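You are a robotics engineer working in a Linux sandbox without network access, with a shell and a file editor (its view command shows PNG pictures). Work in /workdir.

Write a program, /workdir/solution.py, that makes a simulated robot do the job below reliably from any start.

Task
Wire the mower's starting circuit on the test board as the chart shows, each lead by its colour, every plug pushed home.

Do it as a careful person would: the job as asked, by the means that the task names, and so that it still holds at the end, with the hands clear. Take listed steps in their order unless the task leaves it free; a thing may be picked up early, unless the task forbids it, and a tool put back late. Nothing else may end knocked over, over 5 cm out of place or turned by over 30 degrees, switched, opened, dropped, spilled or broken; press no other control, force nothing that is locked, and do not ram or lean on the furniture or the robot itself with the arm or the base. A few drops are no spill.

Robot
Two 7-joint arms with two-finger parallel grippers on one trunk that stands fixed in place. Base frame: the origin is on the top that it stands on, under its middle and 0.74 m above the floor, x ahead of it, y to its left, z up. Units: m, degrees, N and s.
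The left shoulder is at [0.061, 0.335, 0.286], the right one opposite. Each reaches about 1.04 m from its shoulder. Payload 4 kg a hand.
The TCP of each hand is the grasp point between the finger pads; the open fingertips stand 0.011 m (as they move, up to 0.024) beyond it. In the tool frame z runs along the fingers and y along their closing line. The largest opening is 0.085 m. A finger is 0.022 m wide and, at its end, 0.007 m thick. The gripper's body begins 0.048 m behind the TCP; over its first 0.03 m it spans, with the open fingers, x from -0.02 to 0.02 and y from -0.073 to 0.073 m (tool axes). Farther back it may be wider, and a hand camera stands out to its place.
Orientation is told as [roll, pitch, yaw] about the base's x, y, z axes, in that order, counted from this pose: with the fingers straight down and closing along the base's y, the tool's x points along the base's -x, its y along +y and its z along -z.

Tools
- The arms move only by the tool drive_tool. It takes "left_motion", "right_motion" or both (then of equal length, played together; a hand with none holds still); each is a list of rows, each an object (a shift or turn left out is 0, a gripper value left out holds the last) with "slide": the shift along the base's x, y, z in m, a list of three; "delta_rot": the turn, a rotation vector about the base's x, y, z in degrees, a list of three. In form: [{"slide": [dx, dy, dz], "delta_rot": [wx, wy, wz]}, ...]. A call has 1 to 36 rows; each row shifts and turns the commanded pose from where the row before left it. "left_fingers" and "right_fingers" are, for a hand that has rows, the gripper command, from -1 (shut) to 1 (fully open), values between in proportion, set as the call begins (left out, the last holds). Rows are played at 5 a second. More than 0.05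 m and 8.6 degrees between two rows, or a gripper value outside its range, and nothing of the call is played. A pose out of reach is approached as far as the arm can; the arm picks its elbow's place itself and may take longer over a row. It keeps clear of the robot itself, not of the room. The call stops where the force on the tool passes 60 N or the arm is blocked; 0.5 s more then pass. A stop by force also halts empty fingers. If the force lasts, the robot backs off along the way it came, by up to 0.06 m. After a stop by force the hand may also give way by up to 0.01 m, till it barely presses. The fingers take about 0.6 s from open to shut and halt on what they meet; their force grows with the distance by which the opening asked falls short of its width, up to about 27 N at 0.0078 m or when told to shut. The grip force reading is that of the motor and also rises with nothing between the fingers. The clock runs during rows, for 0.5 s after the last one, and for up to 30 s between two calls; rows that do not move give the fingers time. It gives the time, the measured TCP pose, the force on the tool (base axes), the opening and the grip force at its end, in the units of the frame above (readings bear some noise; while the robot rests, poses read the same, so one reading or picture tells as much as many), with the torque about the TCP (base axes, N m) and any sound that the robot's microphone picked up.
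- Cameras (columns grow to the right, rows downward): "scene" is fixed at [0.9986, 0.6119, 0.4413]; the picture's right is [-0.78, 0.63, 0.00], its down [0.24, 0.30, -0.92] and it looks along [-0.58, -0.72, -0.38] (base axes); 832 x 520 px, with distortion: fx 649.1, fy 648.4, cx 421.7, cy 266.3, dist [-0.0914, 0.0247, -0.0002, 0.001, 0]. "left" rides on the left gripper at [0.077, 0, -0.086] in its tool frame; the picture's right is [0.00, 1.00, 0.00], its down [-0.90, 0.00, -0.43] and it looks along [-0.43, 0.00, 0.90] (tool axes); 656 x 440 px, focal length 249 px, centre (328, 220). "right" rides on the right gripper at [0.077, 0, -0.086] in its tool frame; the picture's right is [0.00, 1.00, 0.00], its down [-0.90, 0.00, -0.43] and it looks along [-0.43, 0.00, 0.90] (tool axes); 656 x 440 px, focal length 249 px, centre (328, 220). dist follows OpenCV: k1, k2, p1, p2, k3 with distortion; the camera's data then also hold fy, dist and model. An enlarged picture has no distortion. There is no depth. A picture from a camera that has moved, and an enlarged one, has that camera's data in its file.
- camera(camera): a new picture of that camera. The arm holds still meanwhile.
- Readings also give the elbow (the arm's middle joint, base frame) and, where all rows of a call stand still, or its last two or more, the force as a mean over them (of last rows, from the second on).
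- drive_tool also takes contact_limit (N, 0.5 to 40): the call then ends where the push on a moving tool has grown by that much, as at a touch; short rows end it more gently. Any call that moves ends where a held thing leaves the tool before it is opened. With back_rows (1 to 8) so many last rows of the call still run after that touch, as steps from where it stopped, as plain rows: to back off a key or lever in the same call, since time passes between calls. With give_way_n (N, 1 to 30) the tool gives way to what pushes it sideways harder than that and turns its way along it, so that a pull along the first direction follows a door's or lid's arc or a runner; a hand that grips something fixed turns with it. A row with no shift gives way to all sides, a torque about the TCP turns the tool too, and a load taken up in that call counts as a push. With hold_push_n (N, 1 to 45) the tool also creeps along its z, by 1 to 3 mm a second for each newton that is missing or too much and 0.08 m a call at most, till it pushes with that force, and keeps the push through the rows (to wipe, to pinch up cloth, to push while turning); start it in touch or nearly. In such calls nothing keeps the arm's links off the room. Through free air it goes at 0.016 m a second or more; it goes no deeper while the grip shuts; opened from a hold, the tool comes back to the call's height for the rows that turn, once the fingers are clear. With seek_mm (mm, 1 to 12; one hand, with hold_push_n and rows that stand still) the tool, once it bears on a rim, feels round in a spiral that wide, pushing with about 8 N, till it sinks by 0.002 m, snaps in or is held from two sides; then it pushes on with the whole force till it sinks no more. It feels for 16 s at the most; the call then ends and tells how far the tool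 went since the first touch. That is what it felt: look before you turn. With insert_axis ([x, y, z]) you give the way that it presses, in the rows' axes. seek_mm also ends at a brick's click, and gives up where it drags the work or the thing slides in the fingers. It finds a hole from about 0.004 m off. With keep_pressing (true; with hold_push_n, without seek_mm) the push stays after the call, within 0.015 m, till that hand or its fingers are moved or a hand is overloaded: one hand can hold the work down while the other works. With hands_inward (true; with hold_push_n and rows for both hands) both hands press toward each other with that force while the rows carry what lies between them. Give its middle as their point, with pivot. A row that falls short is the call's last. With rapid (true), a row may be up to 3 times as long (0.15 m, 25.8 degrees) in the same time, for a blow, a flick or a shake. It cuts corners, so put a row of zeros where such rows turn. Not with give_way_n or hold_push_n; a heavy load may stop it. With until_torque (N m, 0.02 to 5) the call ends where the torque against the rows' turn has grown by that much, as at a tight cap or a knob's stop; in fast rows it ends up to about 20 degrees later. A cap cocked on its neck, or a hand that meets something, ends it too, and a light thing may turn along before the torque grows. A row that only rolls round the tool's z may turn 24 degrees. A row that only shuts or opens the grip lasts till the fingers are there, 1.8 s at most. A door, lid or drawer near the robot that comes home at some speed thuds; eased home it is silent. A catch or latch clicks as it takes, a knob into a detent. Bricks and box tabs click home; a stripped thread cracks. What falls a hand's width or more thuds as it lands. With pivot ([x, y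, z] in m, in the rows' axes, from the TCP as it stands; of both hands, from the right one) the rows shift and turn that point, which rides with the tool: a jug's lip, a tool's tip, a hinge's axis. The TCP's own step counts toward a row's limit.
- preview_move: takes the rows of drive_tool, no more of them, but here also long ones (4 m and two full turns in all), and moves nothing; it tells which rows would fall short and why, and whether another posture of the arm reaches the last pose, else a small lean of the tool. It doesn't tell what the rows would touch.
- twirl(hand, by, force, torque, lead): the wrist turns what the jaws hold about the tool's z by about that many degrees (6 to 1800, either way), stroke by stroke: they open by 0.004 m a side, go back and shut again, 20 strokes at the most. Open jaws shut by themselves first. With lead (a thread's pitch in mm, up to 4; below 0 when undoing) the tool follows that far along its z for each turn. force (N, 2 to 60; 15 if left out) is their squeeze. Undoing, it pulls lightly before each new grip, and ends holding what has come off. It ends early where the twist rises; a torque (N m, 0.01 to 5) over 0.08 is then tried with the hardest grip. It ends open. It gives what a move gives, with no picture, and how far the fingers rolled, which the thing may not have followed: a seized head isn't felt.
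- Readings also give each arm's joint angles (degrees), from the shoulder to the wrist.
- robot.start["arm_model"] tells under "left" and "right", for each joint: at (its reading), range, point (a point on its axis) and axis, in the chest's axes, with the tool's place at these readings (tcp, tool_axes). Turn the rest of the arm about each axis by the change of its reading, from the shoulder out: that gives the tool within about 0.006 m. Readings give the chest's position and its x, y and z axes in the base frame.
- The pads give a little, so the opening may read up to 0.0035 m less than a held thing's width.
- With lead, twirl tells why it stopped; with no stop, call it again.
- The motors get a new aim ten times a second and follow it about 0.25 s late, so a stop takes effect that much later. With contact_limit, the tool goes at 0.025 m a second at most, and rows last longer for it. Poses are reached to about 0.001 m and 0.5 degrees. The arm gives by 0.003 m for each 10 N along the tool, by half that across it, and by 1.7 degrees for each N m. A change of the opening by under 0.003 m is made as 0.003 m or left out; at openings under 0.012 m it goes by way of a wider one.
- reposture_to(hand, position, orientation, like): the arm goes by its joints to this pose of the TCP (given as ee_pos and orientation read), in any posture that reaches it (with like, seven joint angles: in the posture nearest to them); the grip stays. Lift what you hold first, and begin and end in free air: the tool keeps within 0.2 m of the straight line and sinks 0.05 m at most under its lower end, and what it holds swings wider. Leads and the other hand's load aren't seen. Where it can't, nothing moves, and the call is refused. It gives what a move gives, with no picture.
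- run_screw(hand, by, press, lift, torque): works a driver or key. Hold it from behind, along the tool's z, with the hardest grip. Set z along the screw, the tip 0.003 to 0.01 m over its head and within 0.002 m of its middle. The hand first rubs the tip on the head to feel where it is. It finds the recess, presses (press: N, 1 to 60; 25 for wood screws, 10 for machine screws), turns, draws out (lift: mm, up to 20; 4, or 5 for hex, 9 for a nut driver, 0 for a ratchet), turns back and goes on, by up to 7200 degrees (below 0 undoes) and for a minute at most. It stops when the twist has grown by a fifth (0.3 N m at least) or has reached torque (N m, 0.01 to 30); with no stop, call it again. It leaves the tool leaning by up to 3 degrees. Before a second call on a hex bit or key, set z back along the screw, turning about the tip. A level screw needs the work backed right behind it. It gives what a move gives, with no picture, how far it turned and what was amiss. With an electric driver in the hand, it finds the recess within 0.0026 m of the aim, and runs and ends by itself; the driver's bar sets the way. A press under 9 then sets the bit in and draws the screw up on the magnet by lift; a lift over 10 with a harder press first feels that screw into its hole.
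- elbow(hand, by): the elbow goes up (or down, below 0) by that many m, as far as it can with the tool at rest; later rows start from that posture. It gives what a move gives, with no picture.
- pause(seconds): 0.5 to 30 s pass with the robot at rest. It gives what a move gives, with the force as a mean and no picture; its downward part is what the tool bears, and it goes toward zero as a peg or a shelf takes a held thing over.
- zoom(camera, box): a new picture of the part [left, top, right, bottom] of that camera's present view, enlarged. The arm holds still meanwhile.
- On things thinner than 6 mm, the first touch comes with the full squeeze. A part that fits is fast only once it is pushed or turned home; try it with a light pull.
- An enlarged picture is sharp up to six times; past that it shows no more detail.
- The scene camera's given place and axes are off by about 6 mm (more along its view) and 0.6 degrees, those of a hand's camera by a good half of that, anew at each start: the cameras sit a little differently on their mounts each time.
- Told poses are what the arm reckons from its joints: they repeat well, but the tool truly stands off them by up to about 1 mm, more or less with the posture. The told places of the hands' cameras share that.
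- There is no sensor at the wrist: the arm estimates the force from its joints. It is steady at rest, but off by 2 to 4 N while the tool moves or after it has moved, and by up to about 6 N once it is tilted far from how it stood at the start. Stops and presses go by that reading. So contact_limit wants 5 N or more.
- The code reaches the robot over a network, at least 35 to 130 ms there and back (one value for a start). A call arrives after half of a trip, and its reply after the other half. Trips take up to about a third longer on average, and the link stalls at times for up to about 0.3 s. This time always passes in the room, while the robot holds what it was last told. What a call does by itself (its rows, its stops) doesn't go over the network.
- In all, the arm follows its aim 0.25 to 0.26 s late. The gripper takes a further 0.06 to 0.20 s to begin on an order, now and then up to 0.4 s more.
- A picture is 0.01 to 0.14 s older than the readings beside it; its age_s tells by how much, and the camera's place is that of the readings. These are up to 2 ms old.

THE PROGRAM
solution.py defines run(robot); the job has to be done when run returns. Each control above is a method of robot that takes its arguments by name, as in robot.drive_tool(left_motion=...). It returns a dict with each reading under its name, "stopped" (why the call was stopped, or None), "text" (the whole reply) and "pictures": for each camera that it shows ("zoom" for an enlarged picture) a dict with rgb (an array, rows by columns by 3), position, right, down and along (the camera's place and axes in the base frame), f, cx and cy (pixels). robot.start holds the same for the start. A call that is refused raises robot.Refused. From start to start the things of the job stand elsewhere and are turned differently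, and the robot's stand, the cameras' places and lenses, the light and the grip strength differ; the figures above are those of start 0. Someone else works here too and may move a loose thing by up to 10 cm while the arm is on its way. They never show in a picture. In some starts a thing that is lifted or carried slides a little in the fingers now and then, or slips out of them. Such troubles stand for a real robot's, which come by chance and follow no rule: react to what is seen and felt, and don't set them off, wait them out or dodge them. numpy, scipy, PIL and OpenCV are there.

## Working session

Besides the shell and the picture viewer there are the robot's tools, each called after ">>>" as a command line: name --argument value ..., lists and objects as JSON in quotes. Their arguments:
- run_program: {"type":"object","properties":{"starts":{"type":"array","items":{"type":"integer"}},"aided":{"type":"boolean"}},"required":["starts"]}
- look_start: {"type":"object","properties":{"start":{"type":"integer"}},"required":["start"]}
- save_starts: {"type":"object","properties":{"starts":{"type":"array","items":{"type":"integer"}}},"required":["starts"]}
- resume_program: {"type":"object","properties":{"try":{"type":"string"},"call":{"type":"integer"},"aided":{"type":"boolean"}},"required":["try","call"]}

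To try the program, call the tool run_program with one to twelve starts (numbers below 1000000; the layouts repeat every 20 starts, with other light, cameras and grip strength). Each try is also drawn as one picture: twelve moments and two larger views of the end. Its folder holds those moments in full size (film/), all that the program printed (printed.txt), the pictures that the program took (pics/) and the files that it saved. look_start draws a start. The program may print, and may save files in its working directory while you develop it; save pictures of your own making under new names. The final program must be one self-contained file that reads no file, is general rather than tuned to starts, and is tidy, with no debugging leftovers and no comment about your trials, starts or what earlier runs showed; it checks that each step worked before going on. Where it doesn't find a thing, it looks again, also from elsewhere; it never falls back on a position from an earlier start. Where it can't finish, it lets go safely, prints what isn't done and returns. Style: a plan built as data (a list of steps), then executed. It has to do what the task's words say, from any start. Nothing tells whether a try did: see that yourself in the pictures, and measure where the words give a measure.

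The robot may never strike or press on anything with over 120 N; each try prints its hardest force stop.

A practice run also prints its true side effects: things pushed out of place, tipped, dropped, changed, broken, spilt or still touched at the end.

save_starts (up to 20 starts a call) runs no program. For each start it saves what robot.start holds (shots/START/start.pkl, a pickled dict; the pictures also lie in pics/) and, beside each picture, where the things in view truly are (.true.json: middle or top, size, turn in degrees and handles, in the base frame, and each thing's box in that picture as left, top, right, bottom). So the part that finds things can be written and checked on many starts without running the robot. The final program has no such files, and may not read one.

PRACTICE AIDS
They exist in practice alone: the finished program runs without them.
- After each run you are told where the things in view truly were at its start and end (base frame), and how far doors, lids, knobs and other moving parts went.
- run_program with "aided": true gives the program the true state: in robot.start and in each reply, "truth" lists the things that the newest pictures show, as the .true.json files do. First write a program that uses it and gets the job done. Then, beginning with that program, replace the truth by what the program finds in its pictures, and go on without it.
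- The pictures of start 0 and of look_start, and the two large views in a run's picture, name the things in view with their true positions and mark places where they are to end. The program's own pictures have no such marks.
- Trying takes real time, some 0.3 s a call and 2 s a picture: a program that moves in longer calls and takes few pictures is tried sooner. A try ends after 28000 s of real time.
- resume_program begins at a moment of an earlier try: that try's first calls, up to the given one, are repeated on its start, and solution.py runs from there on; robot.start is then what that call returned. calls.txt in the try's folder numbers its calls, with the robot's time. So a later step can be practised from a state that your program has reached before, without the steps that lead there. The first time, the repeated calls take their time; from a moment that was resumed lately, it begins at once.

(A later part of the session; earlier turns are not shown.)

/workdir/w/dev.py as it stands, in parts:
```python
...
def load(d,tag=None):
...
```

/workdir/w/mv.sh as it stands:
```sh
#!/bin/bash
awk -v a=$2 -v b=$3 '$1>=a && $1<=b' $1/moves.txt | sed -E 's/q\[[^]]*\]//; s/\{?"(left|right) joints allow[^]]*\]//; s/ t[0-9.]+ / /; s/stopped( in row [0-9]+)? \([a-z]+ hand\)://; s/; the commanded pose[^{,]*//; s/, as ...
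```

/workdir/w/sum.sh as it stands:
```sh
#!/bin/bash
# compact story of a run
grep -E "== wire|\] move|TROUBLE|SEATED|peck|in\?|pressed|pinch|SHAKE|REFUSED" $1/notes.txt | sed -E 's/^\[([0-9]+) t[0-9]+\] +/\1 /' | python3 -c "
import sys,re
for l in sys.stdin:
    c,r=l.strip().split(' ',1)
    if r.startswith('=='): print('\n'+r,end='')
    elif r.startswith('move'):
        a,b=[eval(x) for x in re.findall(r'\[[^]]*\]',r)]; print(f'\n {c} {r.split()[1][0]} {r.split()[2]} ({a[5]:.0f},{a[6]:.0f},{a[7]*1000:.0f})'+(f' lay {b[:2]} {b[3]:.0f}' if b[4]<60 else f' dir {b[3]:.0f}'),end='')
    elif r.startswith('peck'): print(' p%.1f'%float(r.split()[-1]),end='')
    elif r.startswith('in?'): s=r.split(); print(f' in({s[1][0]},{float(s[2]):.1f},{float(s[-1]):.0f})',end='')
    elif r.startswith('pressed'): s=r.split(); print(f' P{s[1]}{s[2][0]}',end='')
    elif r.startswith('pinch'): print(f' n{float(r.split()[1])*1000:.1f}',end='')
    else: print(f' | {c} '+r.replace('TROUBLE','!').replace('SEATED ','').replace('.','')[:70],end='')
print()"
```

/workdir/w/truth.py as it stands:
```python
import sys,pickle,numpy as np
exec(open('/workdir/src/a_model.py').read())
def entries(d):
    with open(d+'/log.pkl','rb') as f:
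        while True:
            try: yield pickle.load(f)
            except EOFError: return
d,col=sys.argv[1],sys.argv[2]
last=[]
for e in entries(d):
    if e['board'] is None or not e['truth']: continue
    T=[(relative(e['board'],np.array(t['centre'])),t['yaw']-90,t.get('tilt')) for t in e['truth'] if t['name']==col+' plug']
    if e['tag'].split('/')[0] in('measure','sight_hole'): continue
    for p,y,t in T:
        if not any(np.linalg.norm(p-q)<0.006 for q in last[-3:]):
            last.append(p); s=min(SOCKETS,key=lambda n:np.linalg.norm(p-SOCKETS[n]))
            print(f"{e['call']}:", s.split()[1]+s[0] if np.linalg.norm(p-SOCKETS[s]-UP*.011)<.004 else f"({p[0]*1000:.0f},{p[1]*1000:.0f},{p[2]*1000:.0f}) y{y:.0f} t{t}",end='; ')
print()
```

```bash
cd /workdir; for r in runs/017* runs/019* runs/023* runs/025* runs/033*; do echo "=== $r"; w/sum.sh $r | awk '/== wire the blue/{p=1;next} /== wire/{p=0} p' | cut -c1-200 | head -7; done
```

```text
=== runs/017_start201
=== runs/017_start204
=== runs/017_start205
=== runs/017_start206
=== runs/017_start207
=== runs/017_start208
=== runs/017_start209
=== runs/017_start210
=== runs/017_start212
=== runs/017_start214
=== runs/017_start215
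=== runs/017_start217
=== runs/019_start304
 267 r 1.5 (23,180,0) dir -45 p1.6 p-0.9 p-2.2 p5.5 in(T,5.4,0) P22s | 315 motor + [-0 -0  0]
 319 l 2.1 (-40,180,0) lay [0.573, 0.141] 75
 347 l 2.1 (-40,180,0) lay [0.593, 0.101] 64
 373 l 0.8 (15,180,0) dir 45 p0.2 p2.9 p-1.2 p2.7 p-0.2 p-1.8 p-1.5 p-1.5 p-1.5 p-1.5 p-1.9 p2.1 p-2.0 p-1.8 | 470 ! the hole of solenoid OUT wasn't found
 475 l 1.7 (15,180,0) dir 60 | 495 ! the fingers shut to 00000 m, which isn't a plug alone
 495 l 3.6 (48,0,0) lay [0.272, 0.281] 165
 557 r 1.7 (41,0,0) dir 120 p7.3 in(T,7.1,2) P22s | 588 solenoid OUT [-0 -0  0]
=== runs/019_start305
 273 l 3 (15,180,0) dir 30 p0.1 p3.3 in(T,2.7,0) p-1.5 p6.0 in(T,6.0,0) P22s | 328 solenoid OUT [0 1 0]
 333 l 3.5 (15,180,7) dir 60 p5.0 in(T,7.6,6) P10- in(T,7.7,6) n0.0 | 366 ! its plug in motor + is gone
 366 r 0.1 (60,180,0) dir 270 n0.0 | 399 ! no loose plug of it was found | 421 ! no loose plug of it was found
 421 l 2.8 (15,180,0) lay [0.192, -0.1] 30
 464 l 2.5 (23,180,0) dir 15 p6.3 in(T,5.7,1) P10- in(T,8.2,0) n7.1 P32s | 505 solenoid OUT [0 1 0]
 512 l 4.6 (-20,180,0) lay [0.232, -0.179] 81
 543 l 3.2 (0,180,0) lay [0.292, -0.199] 34
=== runs/019_start306
 232 l 2.4 (15,180,0) dir 30 p0.8 p0.3 p-1.5 p2.8 p3.6 in(T,3.6,0) P10- in(T,6.8,1) n7.6 P32s | 294 solenoid OUT [-0 -0  0]
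 299 l 3.6 (15,180,7) dir 60 p3.3 in(T,3.8,2) P10- in(T,8.5,1) n7.6 P32s | 344 motor + [0 0 0]
=== runs/019_start310
 280 l 3.2 (41,0,0) dir 15 p5.1 in(T,5.1,0) P22s | 315 solenoid OUT [1 1 0]
 320 l 3.5 (15,180,7) dir 60 p1.3 p0.4 p-1.5 p3.3 in(T,3.3,1) P10- in(T,6.8,0) n7.9 P32s | 378 motor + [0 0 0]
=== runs/023_start400
 284 r 1.1 (23,180,0) dir -30 p4.7 P10- in(T,7.8,0) n7.3 P32s n6.7 | 330 solenoid OUT [0 0 0]
 334 r 0.9 (23,180,0) dir -45 | 340 ! its plug lies askew
 340 r 0.8 (30,180,0) dir -45 p6.8 in(T,7.2,0) P22s n6.7 | 375 motor + [ 1 -0  0]
=== runs/023_start401
 285 r 1.1 (30,180,0) dir -15 p1.7 P10- in(T,6.0,1) P22s n6.8 | 328 solenoid OUT [-0 -0  0]
 332 r 0.9 (23,180,0) dir -45 p6.3 in(T,5.9,1) P22s n7.2 | 367 motor + [0 0 0]
=== runs/023_start402
 264 r 1.5 (-25,0,0) lay [0.373, -0.519] -106
 324 r 0.8 (37,180,0) dir -105 p5.6 P10- in(T,8.0,1) P22s n6.8 | 363 motor + [-19 -63 109]
 375 r 0.1 (60,0,0) dir 285 n0.0 | 419 ! no loose plug of it was found | 453 ! no loose plug of it was found | 497 ! no loose plug of it was found | 533 ! no loose plug of it was found | 568 ! no loos
=== runs/023_start403
 282 r 1 (30,180,0) dir -15 p6.4 in(T,6.1,0) P22s n6.7 | 323 solenoid OUT [0 0 0]
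 329 r 1 (23,180,0) dir -45 | 335 ! its plug lies askew
 335 r 0.9 (30,180,0) dir -45 p6.3 in(T,6.8,0) P22s n6.7 | 370 motor + [0 0 0]
=== runs/023_start407
 272 l 1.8 (0,0,0) lay [0.371, -0.079] 42
 305 l 2.3 (30,180,0) dir 30 p4.1 P10- in(T,7.4,1) P22- n7.2 P32s n6.5 | 352 solenoid OUT [0 1 0]
 357 l 2.8 (15,180,7) dir 60 p5.3 P10- in(T,7.9,2) n7.6 P32s n6.8 | 404 motor + [0 1 0]
=== runs/023_start408
=== runs/023_start409
 339 r 1.8 (-25,0,0) lay [0.391, -0.058] 81
 369 l 2.2 (30,180,0) dir 30 p6.4 in(T,6.3,0) P22s n6.4 | 410 solenoid OUT [0 0 1]
 423 l 2.7 (-20,180,0) lay [0.292, -0.199] 49 | 430 ! its plug lies askew
 430 l 3 (15,180,7) dir 60 p7.3 in(T,6.9,0) n8.1 P32s n7.2 | 471 motor + [ 0 -0  0]
=== runs/023_start412
 279 r 1.9 (30,180,0) dir -45 p2.8 P10- p5.7 P10- in(T,9.1,0) P22s n6.4 | 328 motor + [0 0 0] | 336 ! no way was found to handle its plug | 340 ! no way was found to handle its plug
 340 l 3.1 (37,180,0) lay [0.213, 0.461] 135
 374 r 2.7 (48,0,0) dir 150 p7.1 in(T,7.1,0) P22s n6.4 | 412 solenoid OUT [-0  0  0]
 429 r 1.2 (30,180,0) dir -30 | 438 ! its plug lies askew
 438 r 1.6 (23,180,0) dir -60 p5.8 P10- in(T,7.8,1) P22s n4.0 | 475 motor + [0 0 0]
=== runs/025_start413
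 350 r 1.4 (23,180,0) dir -15 p7.3 in(T,7.0,0) n7.4 P32s n6.6 n6.6 n7.0 n7.4 n7.4 n11.7 | 408 solenoid OUT [ 0 -0  0]
 417 l 1.4 (-40,180,0) lay [0.392, 0.241] 79
 445 r 1.4 (23,180,0) dir -45 p4.1 P10- in(T,8.8,1) P22s n7.0 n7.4 n8.2 n8.2 n11.7 | 498 motor + [ 0 -0  0]
=== runs/025_start414
 502 l 1.4 (30,180,0) dir 45 p4.4 P10- in(T,8.7,1) P22- n7.1 P32s n6.8 n6.8 n6.8 n7.1 n7.1 n11.6 | 570 solenoid OUT [0 0 0]
 589 l 3.7 (-40,180,0) lay [0.292, -0.219] 30 | 595 ! its plug lies askew
 595 l 3.2 (-40,180,0) lay [0.292, -0.219] 30 | 601 ! its plug lies askew
 601 l 3.3 (-40,180,0) lay [0.292, -0.219] 30
 629 l 2.6 (23,180,5) dir 60 p-1.4 p-0.6 p-1.1 p-0.3 p-0.2 p-0.7 p-1.4 p-1.6 p-1.5 p3.0 P10- p-1.6 p-1.2 p-1.5 p-1.3 | 741 SHAKE True None | 746 ! the hole of motor + wasn't found
 750 l 3.3 (15,180,7) dir 60 | 756 ! its plug lies askew
 756 l 3 (30,180,4) dir 60 p3.1 P10- in(T,8.8,2) n8.2 P32- n7.5 P42- n11.9 | 811 motor + [ 0 -1  6]
=== runs/025_start415
 389 l 2 (15,180,0) dir 45 p2.8 P10- in(T,6.9,1) P22s n6.9 n7.1 n7.6 n7.6 n7.1 n12.0 | 448 solenoid OUT [0 0 0] | 459 ! no way was found to handle its plug | 464 ! no way was found to handle its plug
 464 l 2.4 (30,180,0) lay [0.332, -0.059] 15
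 524 l 1.1 (23,180,0) dir 45 p6.3 in(T,6.2,1) P22s n7.1 n7.6 n3.9 n8.0 n8.0 n12.0 | 583 solenoid OUT [0 0 0]
 588 l 3.3 (0,0,0) lay [0.232, -0.059] 69 | 595 ! its plug lies askew
 595 l 3.7 (15,180,7) dir 60 p-0.0 p-0.0 p-0.5 p6.6 in(T,6.2,1) n8.0 P32- n7.1 P42s n6.9 n6.9 n7.6 n7.6 n7.6 n12.0 | 677 motor + [0 0 0]
=== runs/025_start416
 353 r 2.5 (15,180,0) dir -45 p5.7 P10- in(T,6.7,1) P22s n7.1 n7.1 n7.7 n7.7 n11.5 | 404 motor + [0 0 0]
 410 l 2 (-20,180,0) lay [0.393, -0.199] 64 | 418 ! its plug lies askew
 418 l 1.4 (30,180,0) dir 45 | 436 SHAKE True None | 441 ! the left arm was held up on its way
 445 l 2.3 (15,180,0) dir 30 | 451 ! its plug lies askew
 451 l 1 (15,180,0) dir 45 p4.7 P10- in(T,6.8,1) P22s n7.1 n7.7 n8.1 n8.1 n12.1 | 503 solenoid OUT [0 0 0]
=== runs/025_start418
 340 l 2 (30,180,0) dir -0 p6.4 in(T,7.0,0) P22s n6.8 n6.8 n7.2 n7.2 n7.2 n11.6 | 403 solenoid OUT [0 0 0]
 409 l 2.3 (37,180,0) dir 75 p5.7 P10- in(T,9.7,0) n7.6 P32s n6.8 n6.8 n7.2 n7.6 n7.6 n7.2 n11.6 | 478 motor + [ 0 -0  0]
=== runs/025_start419
 562 l 1.7 (23,180,0) dir 30 p6.9 in(T,6.5,0) P22s n6.8 n7.7 n7.7 n7.7 n11.5 | 615 solenoid OUT [-0 -0  0]
 620 l 3.1 (15,180,7) dir 45 p4.5 P10- in(T,7.0,1) n8.1 P32s n7.7 n7.7 n8.1 n8.1 n8.1 n12.1 | 676 motor + [0 0 0]
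=== runs/033_start435
 306 l 2 (15,180,0) dir 45 p6.2 in(T,5.9,2) P22s n8.0 | 347 solenoid OUT [0 1 0] | 358 ! no way was found to handle its plug | 362 ! no way was found to handle its plug
 362 l 2.1 (15,180,0) lay [0.312, -0.099] 0
 390 l 2.2 (37,180,0) dir -0 p7.3 in(T,7.6,1) P22s n7.6 | 427 solenoid OUT [0 1 0] | 438 ! no way was found to handle its plug | 443 ! no way was found to handle its plug
 443 l 1.9 (15,180,0) lay [0.312, -0.039] 15
 475 l 3 (48,0,0) dir -225 p5.0 P10- in(T,7.8,0) P22- n6.0 P32s n11.2 p1.2 P10- in(T,6.5,2) P22- n6.8 P32s n8.0 | 563 solenoid OUT [0 1 0] | 576 ! no way was found to handle its plug | 580 ! no way wa
 580 l 1.5 (37,180,0) lay [0.292, 0.061] 45 | 600 ! it took too many attempts
=== runs/033_start438
 290 l 2 (30,180,0) dir 0 p7.8 in(T,7.7,0) P22s n9.2 | 331 solenoid OUT [0 0 0]
 344 l 2.3 (37,180,0) dir 75 p4.1 P10- in(T,7.5,3) n7.1 P32s n8.4 | 389 motor + [0 0 1]
=== runs/033_start503
 272 r 1 (30,180,0) dir -15 p6.3 in(T,6.0,0) P22s n9.0 | 313 solenoid OUT [0 0 0]
 319 r 1 (23,180,0) dir -45 | 325 ! its plug lies askew
 325 r 0.9 (30,180,0) dir -45 p3.0 P10- p5.6 P10- in(T,8.4,1) P22s n9.3 | 371 motor + [0 0 0]
=== runs/033_start507
 290 l 2.1 (0,0,0) lay [0.251, 0.021] 81
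 360 l 0.6 (30,180,0) dir 45 p4.3 P10- in(T,8.7,1) P22s n9.6 | 403 solenoid OUT [1 0 0]
 415 l 3.6 (-40,180,0) lay [0.252, -0.179] 61
 442 l 2.8 (15,180,7) dir 60 | 448 ! its plug lies askew
 448 l 1.8 (37,180,0) dir 75 p5.8 P10- in(T,10.2,0) n7.0 P32s n8.1 | 494 motor + [1 0 0]Traceback (most recent call last):
  File "<string>", line 7, in <module>
    a,b=[eval(x) for x in re.findall(r'\[[^]]*\]',r)]; print(f'\n {c} {r.split()[1][0]} {r.split()[2]} ({a[5]:.0f},{a[6]:.0f},{a[7]*1000:.0f})'+(f' lay {b[:2]} {b[3]:.0f}' if b[4]<60 else f' dir {b[3]:.0f}'),end='')
                                                                                                                               ~^^^
IndexError: list index out of range
Traceback (most recent call last):
  File "<string>", line 7, in <module>
    a,b=[eval(x) for x in re.findall(r'\[[^]]*\]',r)]; print(f'\n {c} {r.split()[1][0]} {r.split()[2]} ({a[5]:.0f},{a[6]:.0f},{a[7]*1000:.0f})'+(f' lay {b[:2]} {b[3]:.0f}' if b[4]<60 else f' dir {b[3]:.0f}'),end='')
                                                                                                                               ~^^^
IndexError: list index out of range
Traceback (most recent call last):
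  File "<string>", line 7, in <module>
    a,b=[eval(x) for x in re.findall(r'\[[^]]*\]',r)]; print(f'\n {c} {r.split()[1][0]} {r.split()[2]} ({a[5]:.0f},{a[6]:.0f},{a[7]*1000:.0f})'+(f' lay {b[:2]} {b[3]:.0f}' if b[4]<60 else f' dir {b[3]:.0f}'),end='')
                                                                                                                               ~^^^
IndexError: list index out of range
Traceback (most recent call last):
  File "<string>", line 7, in <module>
    a,b=[eval(x) for x in re.findall(r'\[[^]]*\]',r)]; print(f'\n {c} {r.split()[1][0]} {r.split()[2]} ({a[5]:.0f},{a[6]:.0f},{a[7]*1000:.0f})'+(f' lay {b[:2]} {b[3]:.0f}' if b[4]<60 else f' dir {b[3]:.0f}'),end='')
                                                                                                                               ~^^^
IndexError: list index out of range
Traceback (most recent call last):
  File "<string>", line 7, in <module>
    a,b=[eval(x) for x in re.findall(r'\[[^]]*\]',r)]; print(f'\n {c} {r.split()[1][0]} {r.split()[2]} ({a[5]:.0f},{a[6]:.0f},{a[7]*1000:.0f})'+(f' lay {b[:2]} {b[3]:.0f}' if b[4]<60 else f' dir {b[3]:.0f}'),end='')
                                                                                                                               ~^^^
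IndexError: list index out of range
Traceback (most recent call last):
  File "<string>", line 7, in <module>
    a,b=[eval(x) for x in re.findall(r'\[[^]]*\]',r)]; print(f'\n {c} {r.split()[1][0]} {r.split()[2]} ({a[5]:.0f},{a[6]:.0f},{a[7]*1000:.0f})'+(f' lay {b[:2]} {b[3]:.0f}' if b[4]<60 else f' dir {b[3]:.0f}'),end='')
                                                                                                                               ~^^^
IndexError: list index out of range
Traceback (most recent call last):
  File "<string>", line 7, in <module>
    a,b=[eval(x) for x in re.findall(r'\[[^]]*\]',r)]; print(f'\n {c} {r.split()[1][0]} {r.split()[2]} ({a[5]:.0f},{a[6]:.0f},{a[7]*1000:.0f})'+(f' lay {b[:2]} {b[3]:.0f}' if b[4]<60 else f' dir {b[3]:.0f}'),end='')
                                                                                                                               ~^^^
IndexError: list index out of range
Traceback (most recent call last):
  File "<string>", line 7, in <module>
    a,b=[eval(x) for x in re.findall(r'\[[^]]*\]',r)]; print(f'\n {c} {r.split()[1][0]} {r.split()[2]} ({a[5]:.0f},{a[6]:.0f},{a[7]*1000:.0f})'+(f' lay {b[:2]} {b[3]:.0f}' if b[4]<60 else f' dir {b[3]:.0f}'),end='')
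                                                                                                                               ~^^^
IndexError: list index out of range
Traceback (most recent call last):
  File "<string>", line 7, in <module>
    a,b=[eval(x) for x in re.findall(r'\[[^]]*\]',r)]; print(f'\n {c} {r.split()[1][0]} {r.split()[2]} ({a[5]:.0f},{a[6]:.0f},{a[7]*1000:.0f})'+(f' lay {b[:2]} {b[3]:.0f}' if b[4]<60 else f' dir {b[3]:.0f}'),end='')
                                                                                                                               ~^^^
IndexError: list index out of range
Traceback (most recent call last):
  File "<string>", line 7, in <module>
    a,b=[eval(x) for x in re.findall(r'\[[^]]*\]',r)]; print(f'\n {c} {r.split()[1][0]} {r.split()[2]} ({a[5]:.0f},{a[6]:.0f},{a[7]*1000:.0f})'+(f' lay {b[:2]} {b[3]:.0f}' if b[4]<60 else f' dir {b[3]:.0f}'),end='')
                                                                                                                               ~^^^
IndexError: list index out of range
Traceback (most recent call last):
  File "<string>", line 7, in <module>
    a,b=[eval(x) for x in re.findall(r'\[[^]]*\]',r)]; print(f'\n {c} {r.split()[1][0]} {r.split()[2]} ({a[5]:.0f},{a[6]:.0f},{a[7]*1000:.0f})'+(f' lay {b[:2]} {b[3]:.0f}' if b[4]<60 else f' dir {b[3]:.0f}'),end='')
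                                                                                                                               ~^^^
IndexError: list index out of range
Traceback (most recent call last):
  File "<string>", line 7, in <module>
    a,b=[eval(x) for x in re.findall(r'\[[^]]*\]',r)]; print(f'\n {c} {r.split()[1][0]} {r.split()[2]} ({a[5]:.0f},{a[6]:.0f},{a[7]*1000:.0f})'+(f' lay {b[:2]} {b[3]:.0f}' if b[4]<60 else f' dir {b[3]:.0f}'),end='')
                                                                                                                               ~^^^
IndexError: list index out of range
```

```bash
cd /workdir; f(){ echo "--- $1 $2"; awk -v a=$2 -v b=$3 '{c=substr($1,2)+0} c>=a && c<=b' runs/040_start$1/notes.txt | grep -vE "found|prior|settle" | cut -c1-170; }; f 717 415 484; w/mv.sh runs/040_start717 428 478 150
```

```text
--- 717 415
[415 t742] SEATED battery + [ 1. -0.  0.]
[422 t752]    option solenoid IN True 0 3 right
[422 t752] move right 3 [0.222, -0.794, 0.006, -2.0, -1.0, 30.0, 180.0, 0.0] [0.155, -0.35, 0.094, 0.0, 90.0, 30.0, 180.0, 0.0]
[428 t762] close [0.62, 0.65] 0.68 [-0.3787 -0.9534  0.9935]
[428 t762]    lying 0.68 err(along,y,w) [-1.9  0.   0.8] tilt 88.4 true tilt 88 yaw 106.0 z 0.006
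[430 t767]    gap mm 1.238
[433 t771]    held 0.69 err(along,y,w) [-5.1  1.7 -7.1] tilt 77.6 true tilt 88 yaw -109.0 z 0.046
[442 t784]    held 0.8 err(along,y,w) [-5.1  0.9  2.1] tilt 2.1 true tilt 8 yaw -164.0 z 0.105
[443 t784] socket 0.34 [ 0.5627  0.109  -0.2038] cord 0
[447 t789] peck [0. 0. 0.] depth -4.437
[449 t790]    held 0.82 err(along,y,w) [-4.4  2.5  2.1] tilt 0.5 true tilt 8 yaw -165.0 z 0.101
[453 t795] peck [0. 0. 0.] depth -4.197
[455 t796]    held 0.85 err(along,y,w) [-3.1  2.8  2.1] tilt 2.2 true tilt 9 yaw -165.0 z 0.101
[459 t800] peck [-1.6    -0.0041  0.    ] depth -4.286
[461 t801]    held 0.8 err(along,y,w) [-3.4  1.9  2. ] tilt 3.3 true tilt 9 yaw -166.0 z 0.101
[465 t806] peck [1.6    0.0041 0.    ] depth -4.248
[467 t806]    held 0.83 err(along,y,w) [-0.8  2.3  6.2] tilt 19.0 true tilt 9 yaw -166.0 z 0.101
[471 t812] peck [-0.0016  1.5    -0.0039] depth 2.027
[471 t812]       load [0. 0. 0.] [0. 0. 0.] 0.0108
[472 t814]       load [ 2.7  0.1 27.3] [-0.9 -0.1 -0.7] 0.0108
[473 t816]       load [ 2.8  0.1 27.3] [-1.  -0.1 -0.7] 0.0108
[474 t817]       load [ 1.3  0.1 26.5] [-0.5  0.  -0.9] 0.0103
[475 t820]    pressed 10 - [1.3 1.4 4.4]
[478 t828] SHAKE True None
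[483 t840] TROUBLE its plug slipped out of the fingers
429 drive right [0.2098, -0.7943, 0.0441] [0.0, -28.6, -1.2] F[-2.6, 1.0, -1.2] op 0.022 0.0    }
430 drive right [0.2099, -0.795, 0.0299] [-0.2, -28.6, -1.7] F[-0.9, 0.1, 2.9] op 0.0224 0.4    }
431 drive right [0.21, -0.7942, 0.0289] [0.1, -28.4, -1.8] F[-0.3, 2.2, 0.5] op 0.0121 34.7    }
432 drive right [0.2102, -0.7943, 0.0684] [0.1, -28.3, -1.8] F[-2.2, 1.6, -2.8] op 0.0121 34.5    }
434 repos right [0.2128, -0.7779, 0.16] [0.1, -18.1, -1.7] F[0.6, 1.3, -1.0] op 0.0121 35.0  [-1. -0. -2.  0.  1. -1. -1.]  
435 repos right [0.2056, -0.6956, 0.2529] [-0.1, -5.1, -1.3] F[-0.1, -0.2, -1.3] op 0.0121 34.3  [-0. -0. -1.  0.  0. -0. -0.]  
436 repos right [0.1984, -0.6129, 0.2523] [0.3, 7.8, -1.1] F[0.9, 0.0, 0.2] op 0.0121 34.0  [ 1.  0.  0.  0.  0. -0. -0.]  
437 repos right [0.1914, -0.5305, 0.2508] [0.1, 21.1, -0.9] F[1.4, -0.5, 0.7] op 0.0121 34.4  [ 1. -0.  1.  0. -0. -0.  0.]  
438 repos right [0.1834, -0.4477, 0.2486] [0.2, 34.1, -0.6] F[-0.6, -1.5, 0.3] op 0.0121 34.4  [ 0.  0.  0.  0. -0. -0. -0.]  
439 repos right [0.1752, -0.3656, 0.1942] [0.4, 46.9, 0.0] F[-0.5, -2.6, 1.5] op 0.0121 34.0  [-0. -0. -0. -0.  0.  0. -1.]  
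440 repos right [0.177, -0.3495, 0.1399] [-0.2, 60.0, -0.1] F[-2.0, -1.4, 1.4] op 0.0121 34.2  [-1. -0. -1.  0.  0. -0. -1.]  
441 drive right [0.1766, -0.3502, 0.1266] [-0.3, 59.9, -0.2] F[-1.7, -2.0, 0.9] op 0.0121 34.5    }
444 drive right [0.1772, -0.35, 0.1178] [0.2, 60.0, 0.3] F[-2.0, -1.4, 7.8] op 0.0121 34.2    }
445 drive right [0.1774, -0.3498, 0.1176] [-0.1, 60.2, 0.1] F[-3.1, -3.1, 9.2] op 0.0121 34.5    }
446 drive right [0.1774, -0.3499, 0.1176] [0.1, 60.2, 0.2] F[-1.7, -2.1, 12.5] op 0.0121 34.6    }
447 drive right [0.1769, -0.3503, 0.118] [0.8, 59.9, 0.3] F[-1.3, 0.7, 2.7] op 0.0121 34.9    the force on the tool changed by as much as was asked, a
448 drive right [0.1779, -0.3498, 0.1226] [0.5, 59.4, 0.2] F[-0.9, -1.3, 0.1] op 0.0121 34.7    }
450 drive right [0.1774, -0.3503, 0.1177] [-0.1, 60.0, -0.4] F[-1.0, -0.7, 5.4] op 0.0121 34.4    }
451 drive right [0.1775, -0.3503, 0.1176] [-0.2, 60.1, -0.4] F[-0.5, -0.8, 7.8] op 0.0121 34.6    }
452 drive right [0.1773, -0.3501, 0.1175] [-0.6, 60.2, -0.7] F[0.3, -2.5, 11.4] op 0.0121 33.9    }
453 drive right [0.1768, -0.35, 0.1178] [-0.3, 59.8, -0.5] F[-1.0, -1.3, 4.2] op 0.0121 34.1    the force on the tool changed by as much as was asked,
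454 drive right [0.1767, -0.3501, 0.1225] [0.3, 59.4, 0.1] F[-2.2, 0.1, 0.1] op 0.0121 34.5    }
456 drive right [0.1763, -0.3491, 0.1179] [-0.4, 60.0, -0.5] F[-0.9, -1.9, 6.2] op 0.0121 33.7    }
457 drive right [0.1752, -0.35, 0.1178] [0.4, 60.2, 0.1] F[-0.6, 0.3, 8.9] op 0.0121 34.3    }
458 drive right [0.1752, -0.3501, 0.1177] [0.2, 60.6, -0.1] F[-1.5, -1.4, 12.0] op 0.0117 33.9    }
459 drive right [0.1759, -0.3503, 0.1177] [0.0, 60.3, -0.3] F[-1.5, -1.4, 2.7] op 0.0117 33.5    the force on the tool changed by as much as was asked
460 drive right [0.1763, -0.3502, 0.1226] [-0.2, 59.5, -0.4] F[-0.4, 0.3, 1.3] op 0.0117 34.2    }
462 drive right [0.1789, -0.3505, 0.1178] [0.6, 60.1, 0.3] F[-1.4, -0.2, 3.7] op 0.0117 33.4    }
463 drive right [0.1787, -0.35, 0.1177] [-0.5, 60.0, -0.6] F[-0.5, -0.4, 7.5] op 0.0117 33.7    }
464 drive right [0.1787, -0.3501, 0.1177] [-0.4, 60.2, -0.5] F[-0.7, 0.2, 10.5] op 0.0117 33.8    }
465 drive right [0.1788, -0.3502, 0.1177] [-0.2, 60.2, -0.4] F[-1.5, -1.7, 1.7] op 0.0117 33.9    the force on the tool changed by as much as was aske
466 drive right [0.1788, -0.35, 0.1226] [0.4, 59.8, 0.2] F[-2.7, -1.0, 0.5] op 0.0117 33.9    }
468 drive right [0.1777, -0.3479, 0.1179] [-0.5, 59.7, -0.6] F[-2.1, -2.1, 4.0] op 0.0117 33.8    }
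469 drive right [0.1774, -0.348, 0.1178] [0.0, 60.3, -0.1] F[-3.0, 0.0, 7.7] op 0.0108 31.7    }
470 drive right [0.1768, -0.3479, 0.1154] [0.4, 60.0, 0.1] F[-1.4, 0.1, 4.3] op 0.0108 30.8    }
471 drive right [0.1783, -0.3488, 0.1115] [0.5, 60.0, 0.2] F[-0.1, -1.8, 1.5] op 0.0108 30.0    the force on the tool changed by as much as was asked,
472 drive right [0.1774, -0.3489, 0.1108] [-0.3, 61.1, -0.5] F[2.6, -1.7, 28.8] op 0.0108 29.7    }
473 drive right [0.1773, -0.3489, 0.1108] [-0.3, 61.1, -0.5] F[2.7, -1.7, 28.8] op 0.0108 29.6    }
474 drive right [0.1778, -0.3488, 0.1106] [-0.3, 61.2, -0.5] F[1.2, -1.7, 28.0] op 0.0103 30.0    }
475 drive right [0.1774, -0.349, 0.1112] [0.3, 59.6, 0.0] F[1.2, -0.4, 5.9] op 0.0103 29.9    }
476 drive right [0.1762, -0.3493, 0.1178] [0.3, 59.4, 0.0] F[-1.9, -1.3, 0.1] op 0.0011 1.2    the held thing left the tool, 'stopped in row 2 (right 
477 drive right [0.1763, -0.3493, 0.1177] [0.3, 59.5, 0.0] F[-2.0, -0.8, 0.1] op 0.022 0.1    }
478 drive right [0.2363, -0.3494, 0.2135] [0.3, 59.4, 0.0] F[-2.9, -1.1, -0.7] op 0.022 0.2    }
```

```bash
cd /workdir; cat w/pics.py; python3 w/truth.py runs/040_start717 red;  python3 w/truth.py runs/040_start715 red; grep -n "" /dev/null; python3 - <<'EOF'
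import pickle
def entries(d):
    with open(d+'/log.pkl','rb') as f:
        while True:
            try: yield pickle.load(f)
            except EOFError: return
print([(e['call'],e['tag'].split('/')[0]) for e in entries('runs/040_start717') if 415<e['call']<485])
print([(e['call'],e['tag'].split('/')[0]) for e in entries('runs/040_start715') if 270<e['call']<400])
EOF
```

```text
import sys; sys.argv0=sys.argv; 
exec(open('/workdir/w/dev.py').read().split("if __name__")[0])
cols=int(sys.argv[1]); sc=float(sys.argv[2]); ims=[]
for a in sys.argv[3:]:
    r,cs=a.split(':'); d=glob.glob(f'/workdir/runs/{r}')[0] if '_' in r else sorted(glob.glob(f'/workdir/runs/*_start{r}'))[-1]
    L=load(d)
    for c in cs.split(','):
        e=min(L,key=lambda e:abs(e['call']-int(c))); im=lab(e); cv2.putText(im,r,(5,45),0,.7,(0,255,0),2); ims.append(cv2.resize(im,(656,440)))
sheet(ims,cols,'/workdir/w/a.png',sc)
16: (39,-393,6) y29 t90; 16: (12,-346,6) y29 t89; 415: +b; 486: (-91,107,18) y-266 t90; 551: (161,83,9) y69 t71; 551: (22,-111,21) y3 t75; 633: (81,-63,56) y51 t73; 633: (-18,-44,27) y-9 t65; 
17: (20,-284,6) y1 t90; 17: (19,-236,6) y1 t90; 229: (49,-294,6) y9 t90; 229: (63,-260,6) y4 t90; 269: +b; 409: (-68,58,78) y59 t90; 467: (124,-166,9) y-112 t71; 467: (157,77,6) y-238 t90; 538: (37,342,9) y-34 t71; 538: (111,160,23) y8 t22; 582: (3,347,7) y-116 t95; 582: (106,170,21) y64 t36; 831: INs; 831: (123,183,7) y-245 t87; 877: (109,280,9) y45 t72; 930: +b; 932: INs; 
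[(420, 'search'), (421, 'search'), (422, 'confirm'), (426, 'look_closely'), (428, 'look_closely'), (433, 'measure'), (442, 'measure'), (443, 'sight_hole'), (449, 'measure'), (455, 'measure'), (461, 'measure'), (467, 'measure')]
[(273, 'search'), (274, 'search'), (275, 'confirm'), (276, 'confirm'), (282, 'look_closely'), (284, 'look_closely'), (289, 'measure'), (298, 'measure'), (299, 'sight_hole'), (309, 'measure'), (319, 'measure'), (325, 'measure'), (331, 'measure'), (337, 'measure'), (343, 'measure'), (348, 'measure'), (349, 'sight_hole'), (355, 'measure'), (361, 'measure'), (367, 'measure'), (373, 'measure'), (380, 'measure')]
```

```bash
cd /workdir; python3 w/pics.py 3 0.8 717:428,433,442,443 715:284,289,298,299,309; f(){ echo "--- $1 $2"; awk -v a=$2 -v b=$3 '{c=substr($1,2)+0} c>=a && c<=b' runs/040_start$1/notes.txt | grep -vE "found|settle|load" | cut -c1-170; }; f 715 276 350; sed -n '/^def fit_held/,/^def [a-z_]*(/p' src/b_vision2.py src/b_vision.py
```

```text
--- 715 276
[276 t474]    option solenoid IN True 0 1.3 right
[276 t474] move right 1.3 [0.262, -0.693, 0.006, 9.0, -2.0, 41.0, 0.0, 0.0] [0.156, -0.3, 0.094, 0.0, 90.0, 41.0, 0.0, 0.0]
[284 t496] close [0.77] 0.74 [-0.318  -0.5507  0.5321]
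[284 t496]    lying 0.74 err(along,y,w) [ 0.5  0.1 -0.7] tilt 89.7 true tilt 90 yaw 99.0 z 0.006
[286 t501]    gap mm 2.011
[289 t504]    prior 0.74 err(along,y,w) [ 1.1 -1.   0.8] tilt 89.8 true tilt 96 yaw 102.0 z 0.046
[289 t504]    held 1.18 err(along,y,w) [ 0.9 -1.1  0.6] tilt 87.8 true tilt 96 yaw 102.0 z 0.046
[298 t520]    prior 1.18 err(along,y,w) [-0.  -1.1  1.6] tilt 0.1 true tilt 6 yaw 36.0 z 0.109
[298 t520]    held 1.19 err(along,y,w) [ 0.1 -1.9  2.5] tilt 1.3 true tilt 6 yaw 36.0 z 0.109
[299 t520] socket 0.7 [-0.225   0.1998  0.6629] cord 0
[301 t524] peck [0. 0. 0.] depth 0.9062
[307 t535]    pressed 10 - [ 0.8 -2.3  1.6]
[309 t536]    prior 1.19 err(along,y,w) [ 1.3 -0.9  3.6] tilt 0.1 true tilt 17 yaw 37.0 z 0.103
[309 t536]    held 1.07 err(along,y,w) [-0.3 -0.1  1.7] tilt 10.6 true tilt 17 yaw 37.0 z 0.103
[311 t540] peck [0. 0. 0.] depth 0.1885
[317 t550]    pressed 10 - [-0.1 -0.3  2.4]
[319 t551]    prior 1.07 err(along,y,w) [ 0.1 -0.4  3.2] tilt 0.3 true tilt 15 yaw 38.0 z 0.101
[319 t551]    held 1.06 err(along,y,w) [-0.5 -0.4  1. ] tilt 12.9 true tilt 15 yaw 38.0 z 0.101
[323 t555] peck [-1.6    -0.0016  0.    ] depth -9.378
[325 t556]    prior 1.06 err(along,y,w) [-0.5  0.2  1.3] tilt 3.8 true tilt 6 yaw 38.0 z 0.112
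[325 t556]    held 1.15 err(along,y,w) [-0.4  0.2  1.3] tilt 4.3 true tilt 6 yaw 38.0 z 0.112
[329 t560] peck [1.6    0.0016 0.    ] depth -2.819
[331 t561]    prior 1.15 err(along,y,w) [-0.8  0.2  0.9] tilt 4.3 true tilt 6 yaw 38.0 z 0.105
[331 t561]    held 1.19 err(along,y,w) [-0.5  0.3  0.1] tilt 4.6 true tilt 6 yaw 38.0 z 0.105
[335 t567] peck [-0.0012 -1.5     0.0033] depth -1.423
[337 t568]    prior 1.19 err(along,y,w) [-0.2 -0.4  0.3] tilt 4.6 true tilt 6 yaw 39.0 z 0.104
[337 t568]    held 1.14 err(along,y,w) [-0.1 -0.5  0.1] tilt 5.1 true tilt 6 yaw 39.0 z 0.104
[341 t572] peck [ 0.0012  1.5    -0.0033] depth -8.493
[343 t573]    prior 1.14 err(along,y,w) [-0.   0.   0.2] tilt 3.9 true tilt 5 yaw 39.0 z 0.111
[343 t573]    held 1.21 err(along,y,w) [-0.   0.1  0.1] tilt 3.7 true tilt 5 yaw 39.0 z 0.111
[345 t576] swept [0 0 0 0 0 0 0 0 0 0 0 0 0]
[348 t578]    prior 1.21 err(along,y,w) [-0.8 -0.6 -0.2] tilt 3.4 true tilt 5 yaw 39.0 z 0.111
[348 t578]    held 1.2 err(along,y,w) [-0.5 -0.7 -0.9] tilt 4.5 true tilt 5 yaw 39.0 z 0.111
[349 t578] socket 0.41 [ 0.0624 -3.2997 -2.1995] cord 0
def fit_held(view, colour, expected, side):
    """The plug between fingers that close along side, as its rings show near the expected one; with a score,
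    which is over 1 for a clear fit."""
    image, random = np.dstack([np.log(view.rgb + 12), likeness(view.rgb, colour)]), np.random.default_rng(0)
    near = np.cross(expected.axis, side)
    near *= np.sign(near @ (view.eye - expected.middle))
    sight = unit(np.cross(side, np.cross(expected.middle - view.eye, side)))
    frame, arc = np.array([sight, np.cross(side, sight), side]), np.radians(np.linspace(-54, 54, 15))[:, None]
    (along, radius, weights), scale = PLUG_RINGS.T[..., None, None], view.scale(expected.middle)
    onward = view.project(expected.middle + 0.01 * expected.axis) - view.project(expected.middle)

    def plugs(x):
        """Middles, axes and directions to the near side, for shifts along the frame and turns in the fingers."""
        cos, sin = np.cos(x[:, 3:]), np.sin(x[:, 3:])
        return expected.middle + x[:, :3] @ frame, cos * expected.axis + sin * near, cos * near - sin * expected.axis

    def merits(x, blur):
        middles, axes, nears = (part[:, None, None] for part in plugs(x))
        pixels = view.project(middles + along * axes + radius * (np.cos(arc) * nears + np.sin(arc) * side))
        normals = unit(np.gradient(pixels, axis=2))[..., ::-1] * [-1, 1]
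        normals *= np.sign(normals[0, 0, 7] @ onward)
        smooth = blurred(image, max(0.7, blur * scale))
        slopes = sum(view.sample(cv2.Sobel(smooth, -1, 1 - k, k), pixels) * normals[..., k, None] for k in (0, 1))
        slopes = slopes.reshape(len(x), -1, 3, 5, 4).mean(3) * max(0.7, blur * scale) / 6
        edges, face = np.linalg.norm(slopes[..., :3], axis=-1), -slopes[:, 0, :, 3] * (colour != "black")
        return ((edges / (edges + 0.03) * weights[..., 0]).sum((1, 2)) / 15 + 0.3 * (face / (np.abs(face) + 0.03)).mean(1)
                - 0.03 * np.log1p((x / [0.0015, 0.0025, 0.0008, 6 * DEG]) ** 2).sum(1))

    tries, finds = grid([0], span(0.006, 0.0002), [0], span(18 * DEG, 0.75 * DEG)), []
    for row in best_apart(np.c_[tries[:, 1], 0.018 * tries[:, 3], tries], merits(tries, 0.00017), 6, 0.0007):
        x = row[2:]
        for size, blur in ((1, 0.00014), (0.6, 0.0001), (0.4, 0.00007), (0.2, 0.00007)):
            others = np.r_[[x], x + size * random.normal(size=(250, 4)) * [0.002, 0.0002, 0.0005, 0.8 * DEG]]
            merit = merits(others, blur)
            x = others[merit.argmax()]
        finds.append((merit.max(), *x))
    score, *x = max(finds)
    return Plug(score, *(part[0] for part in plugs(np.array([x]))[:2]))


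def spot_near(view, colour, board, place, reach, count):
```

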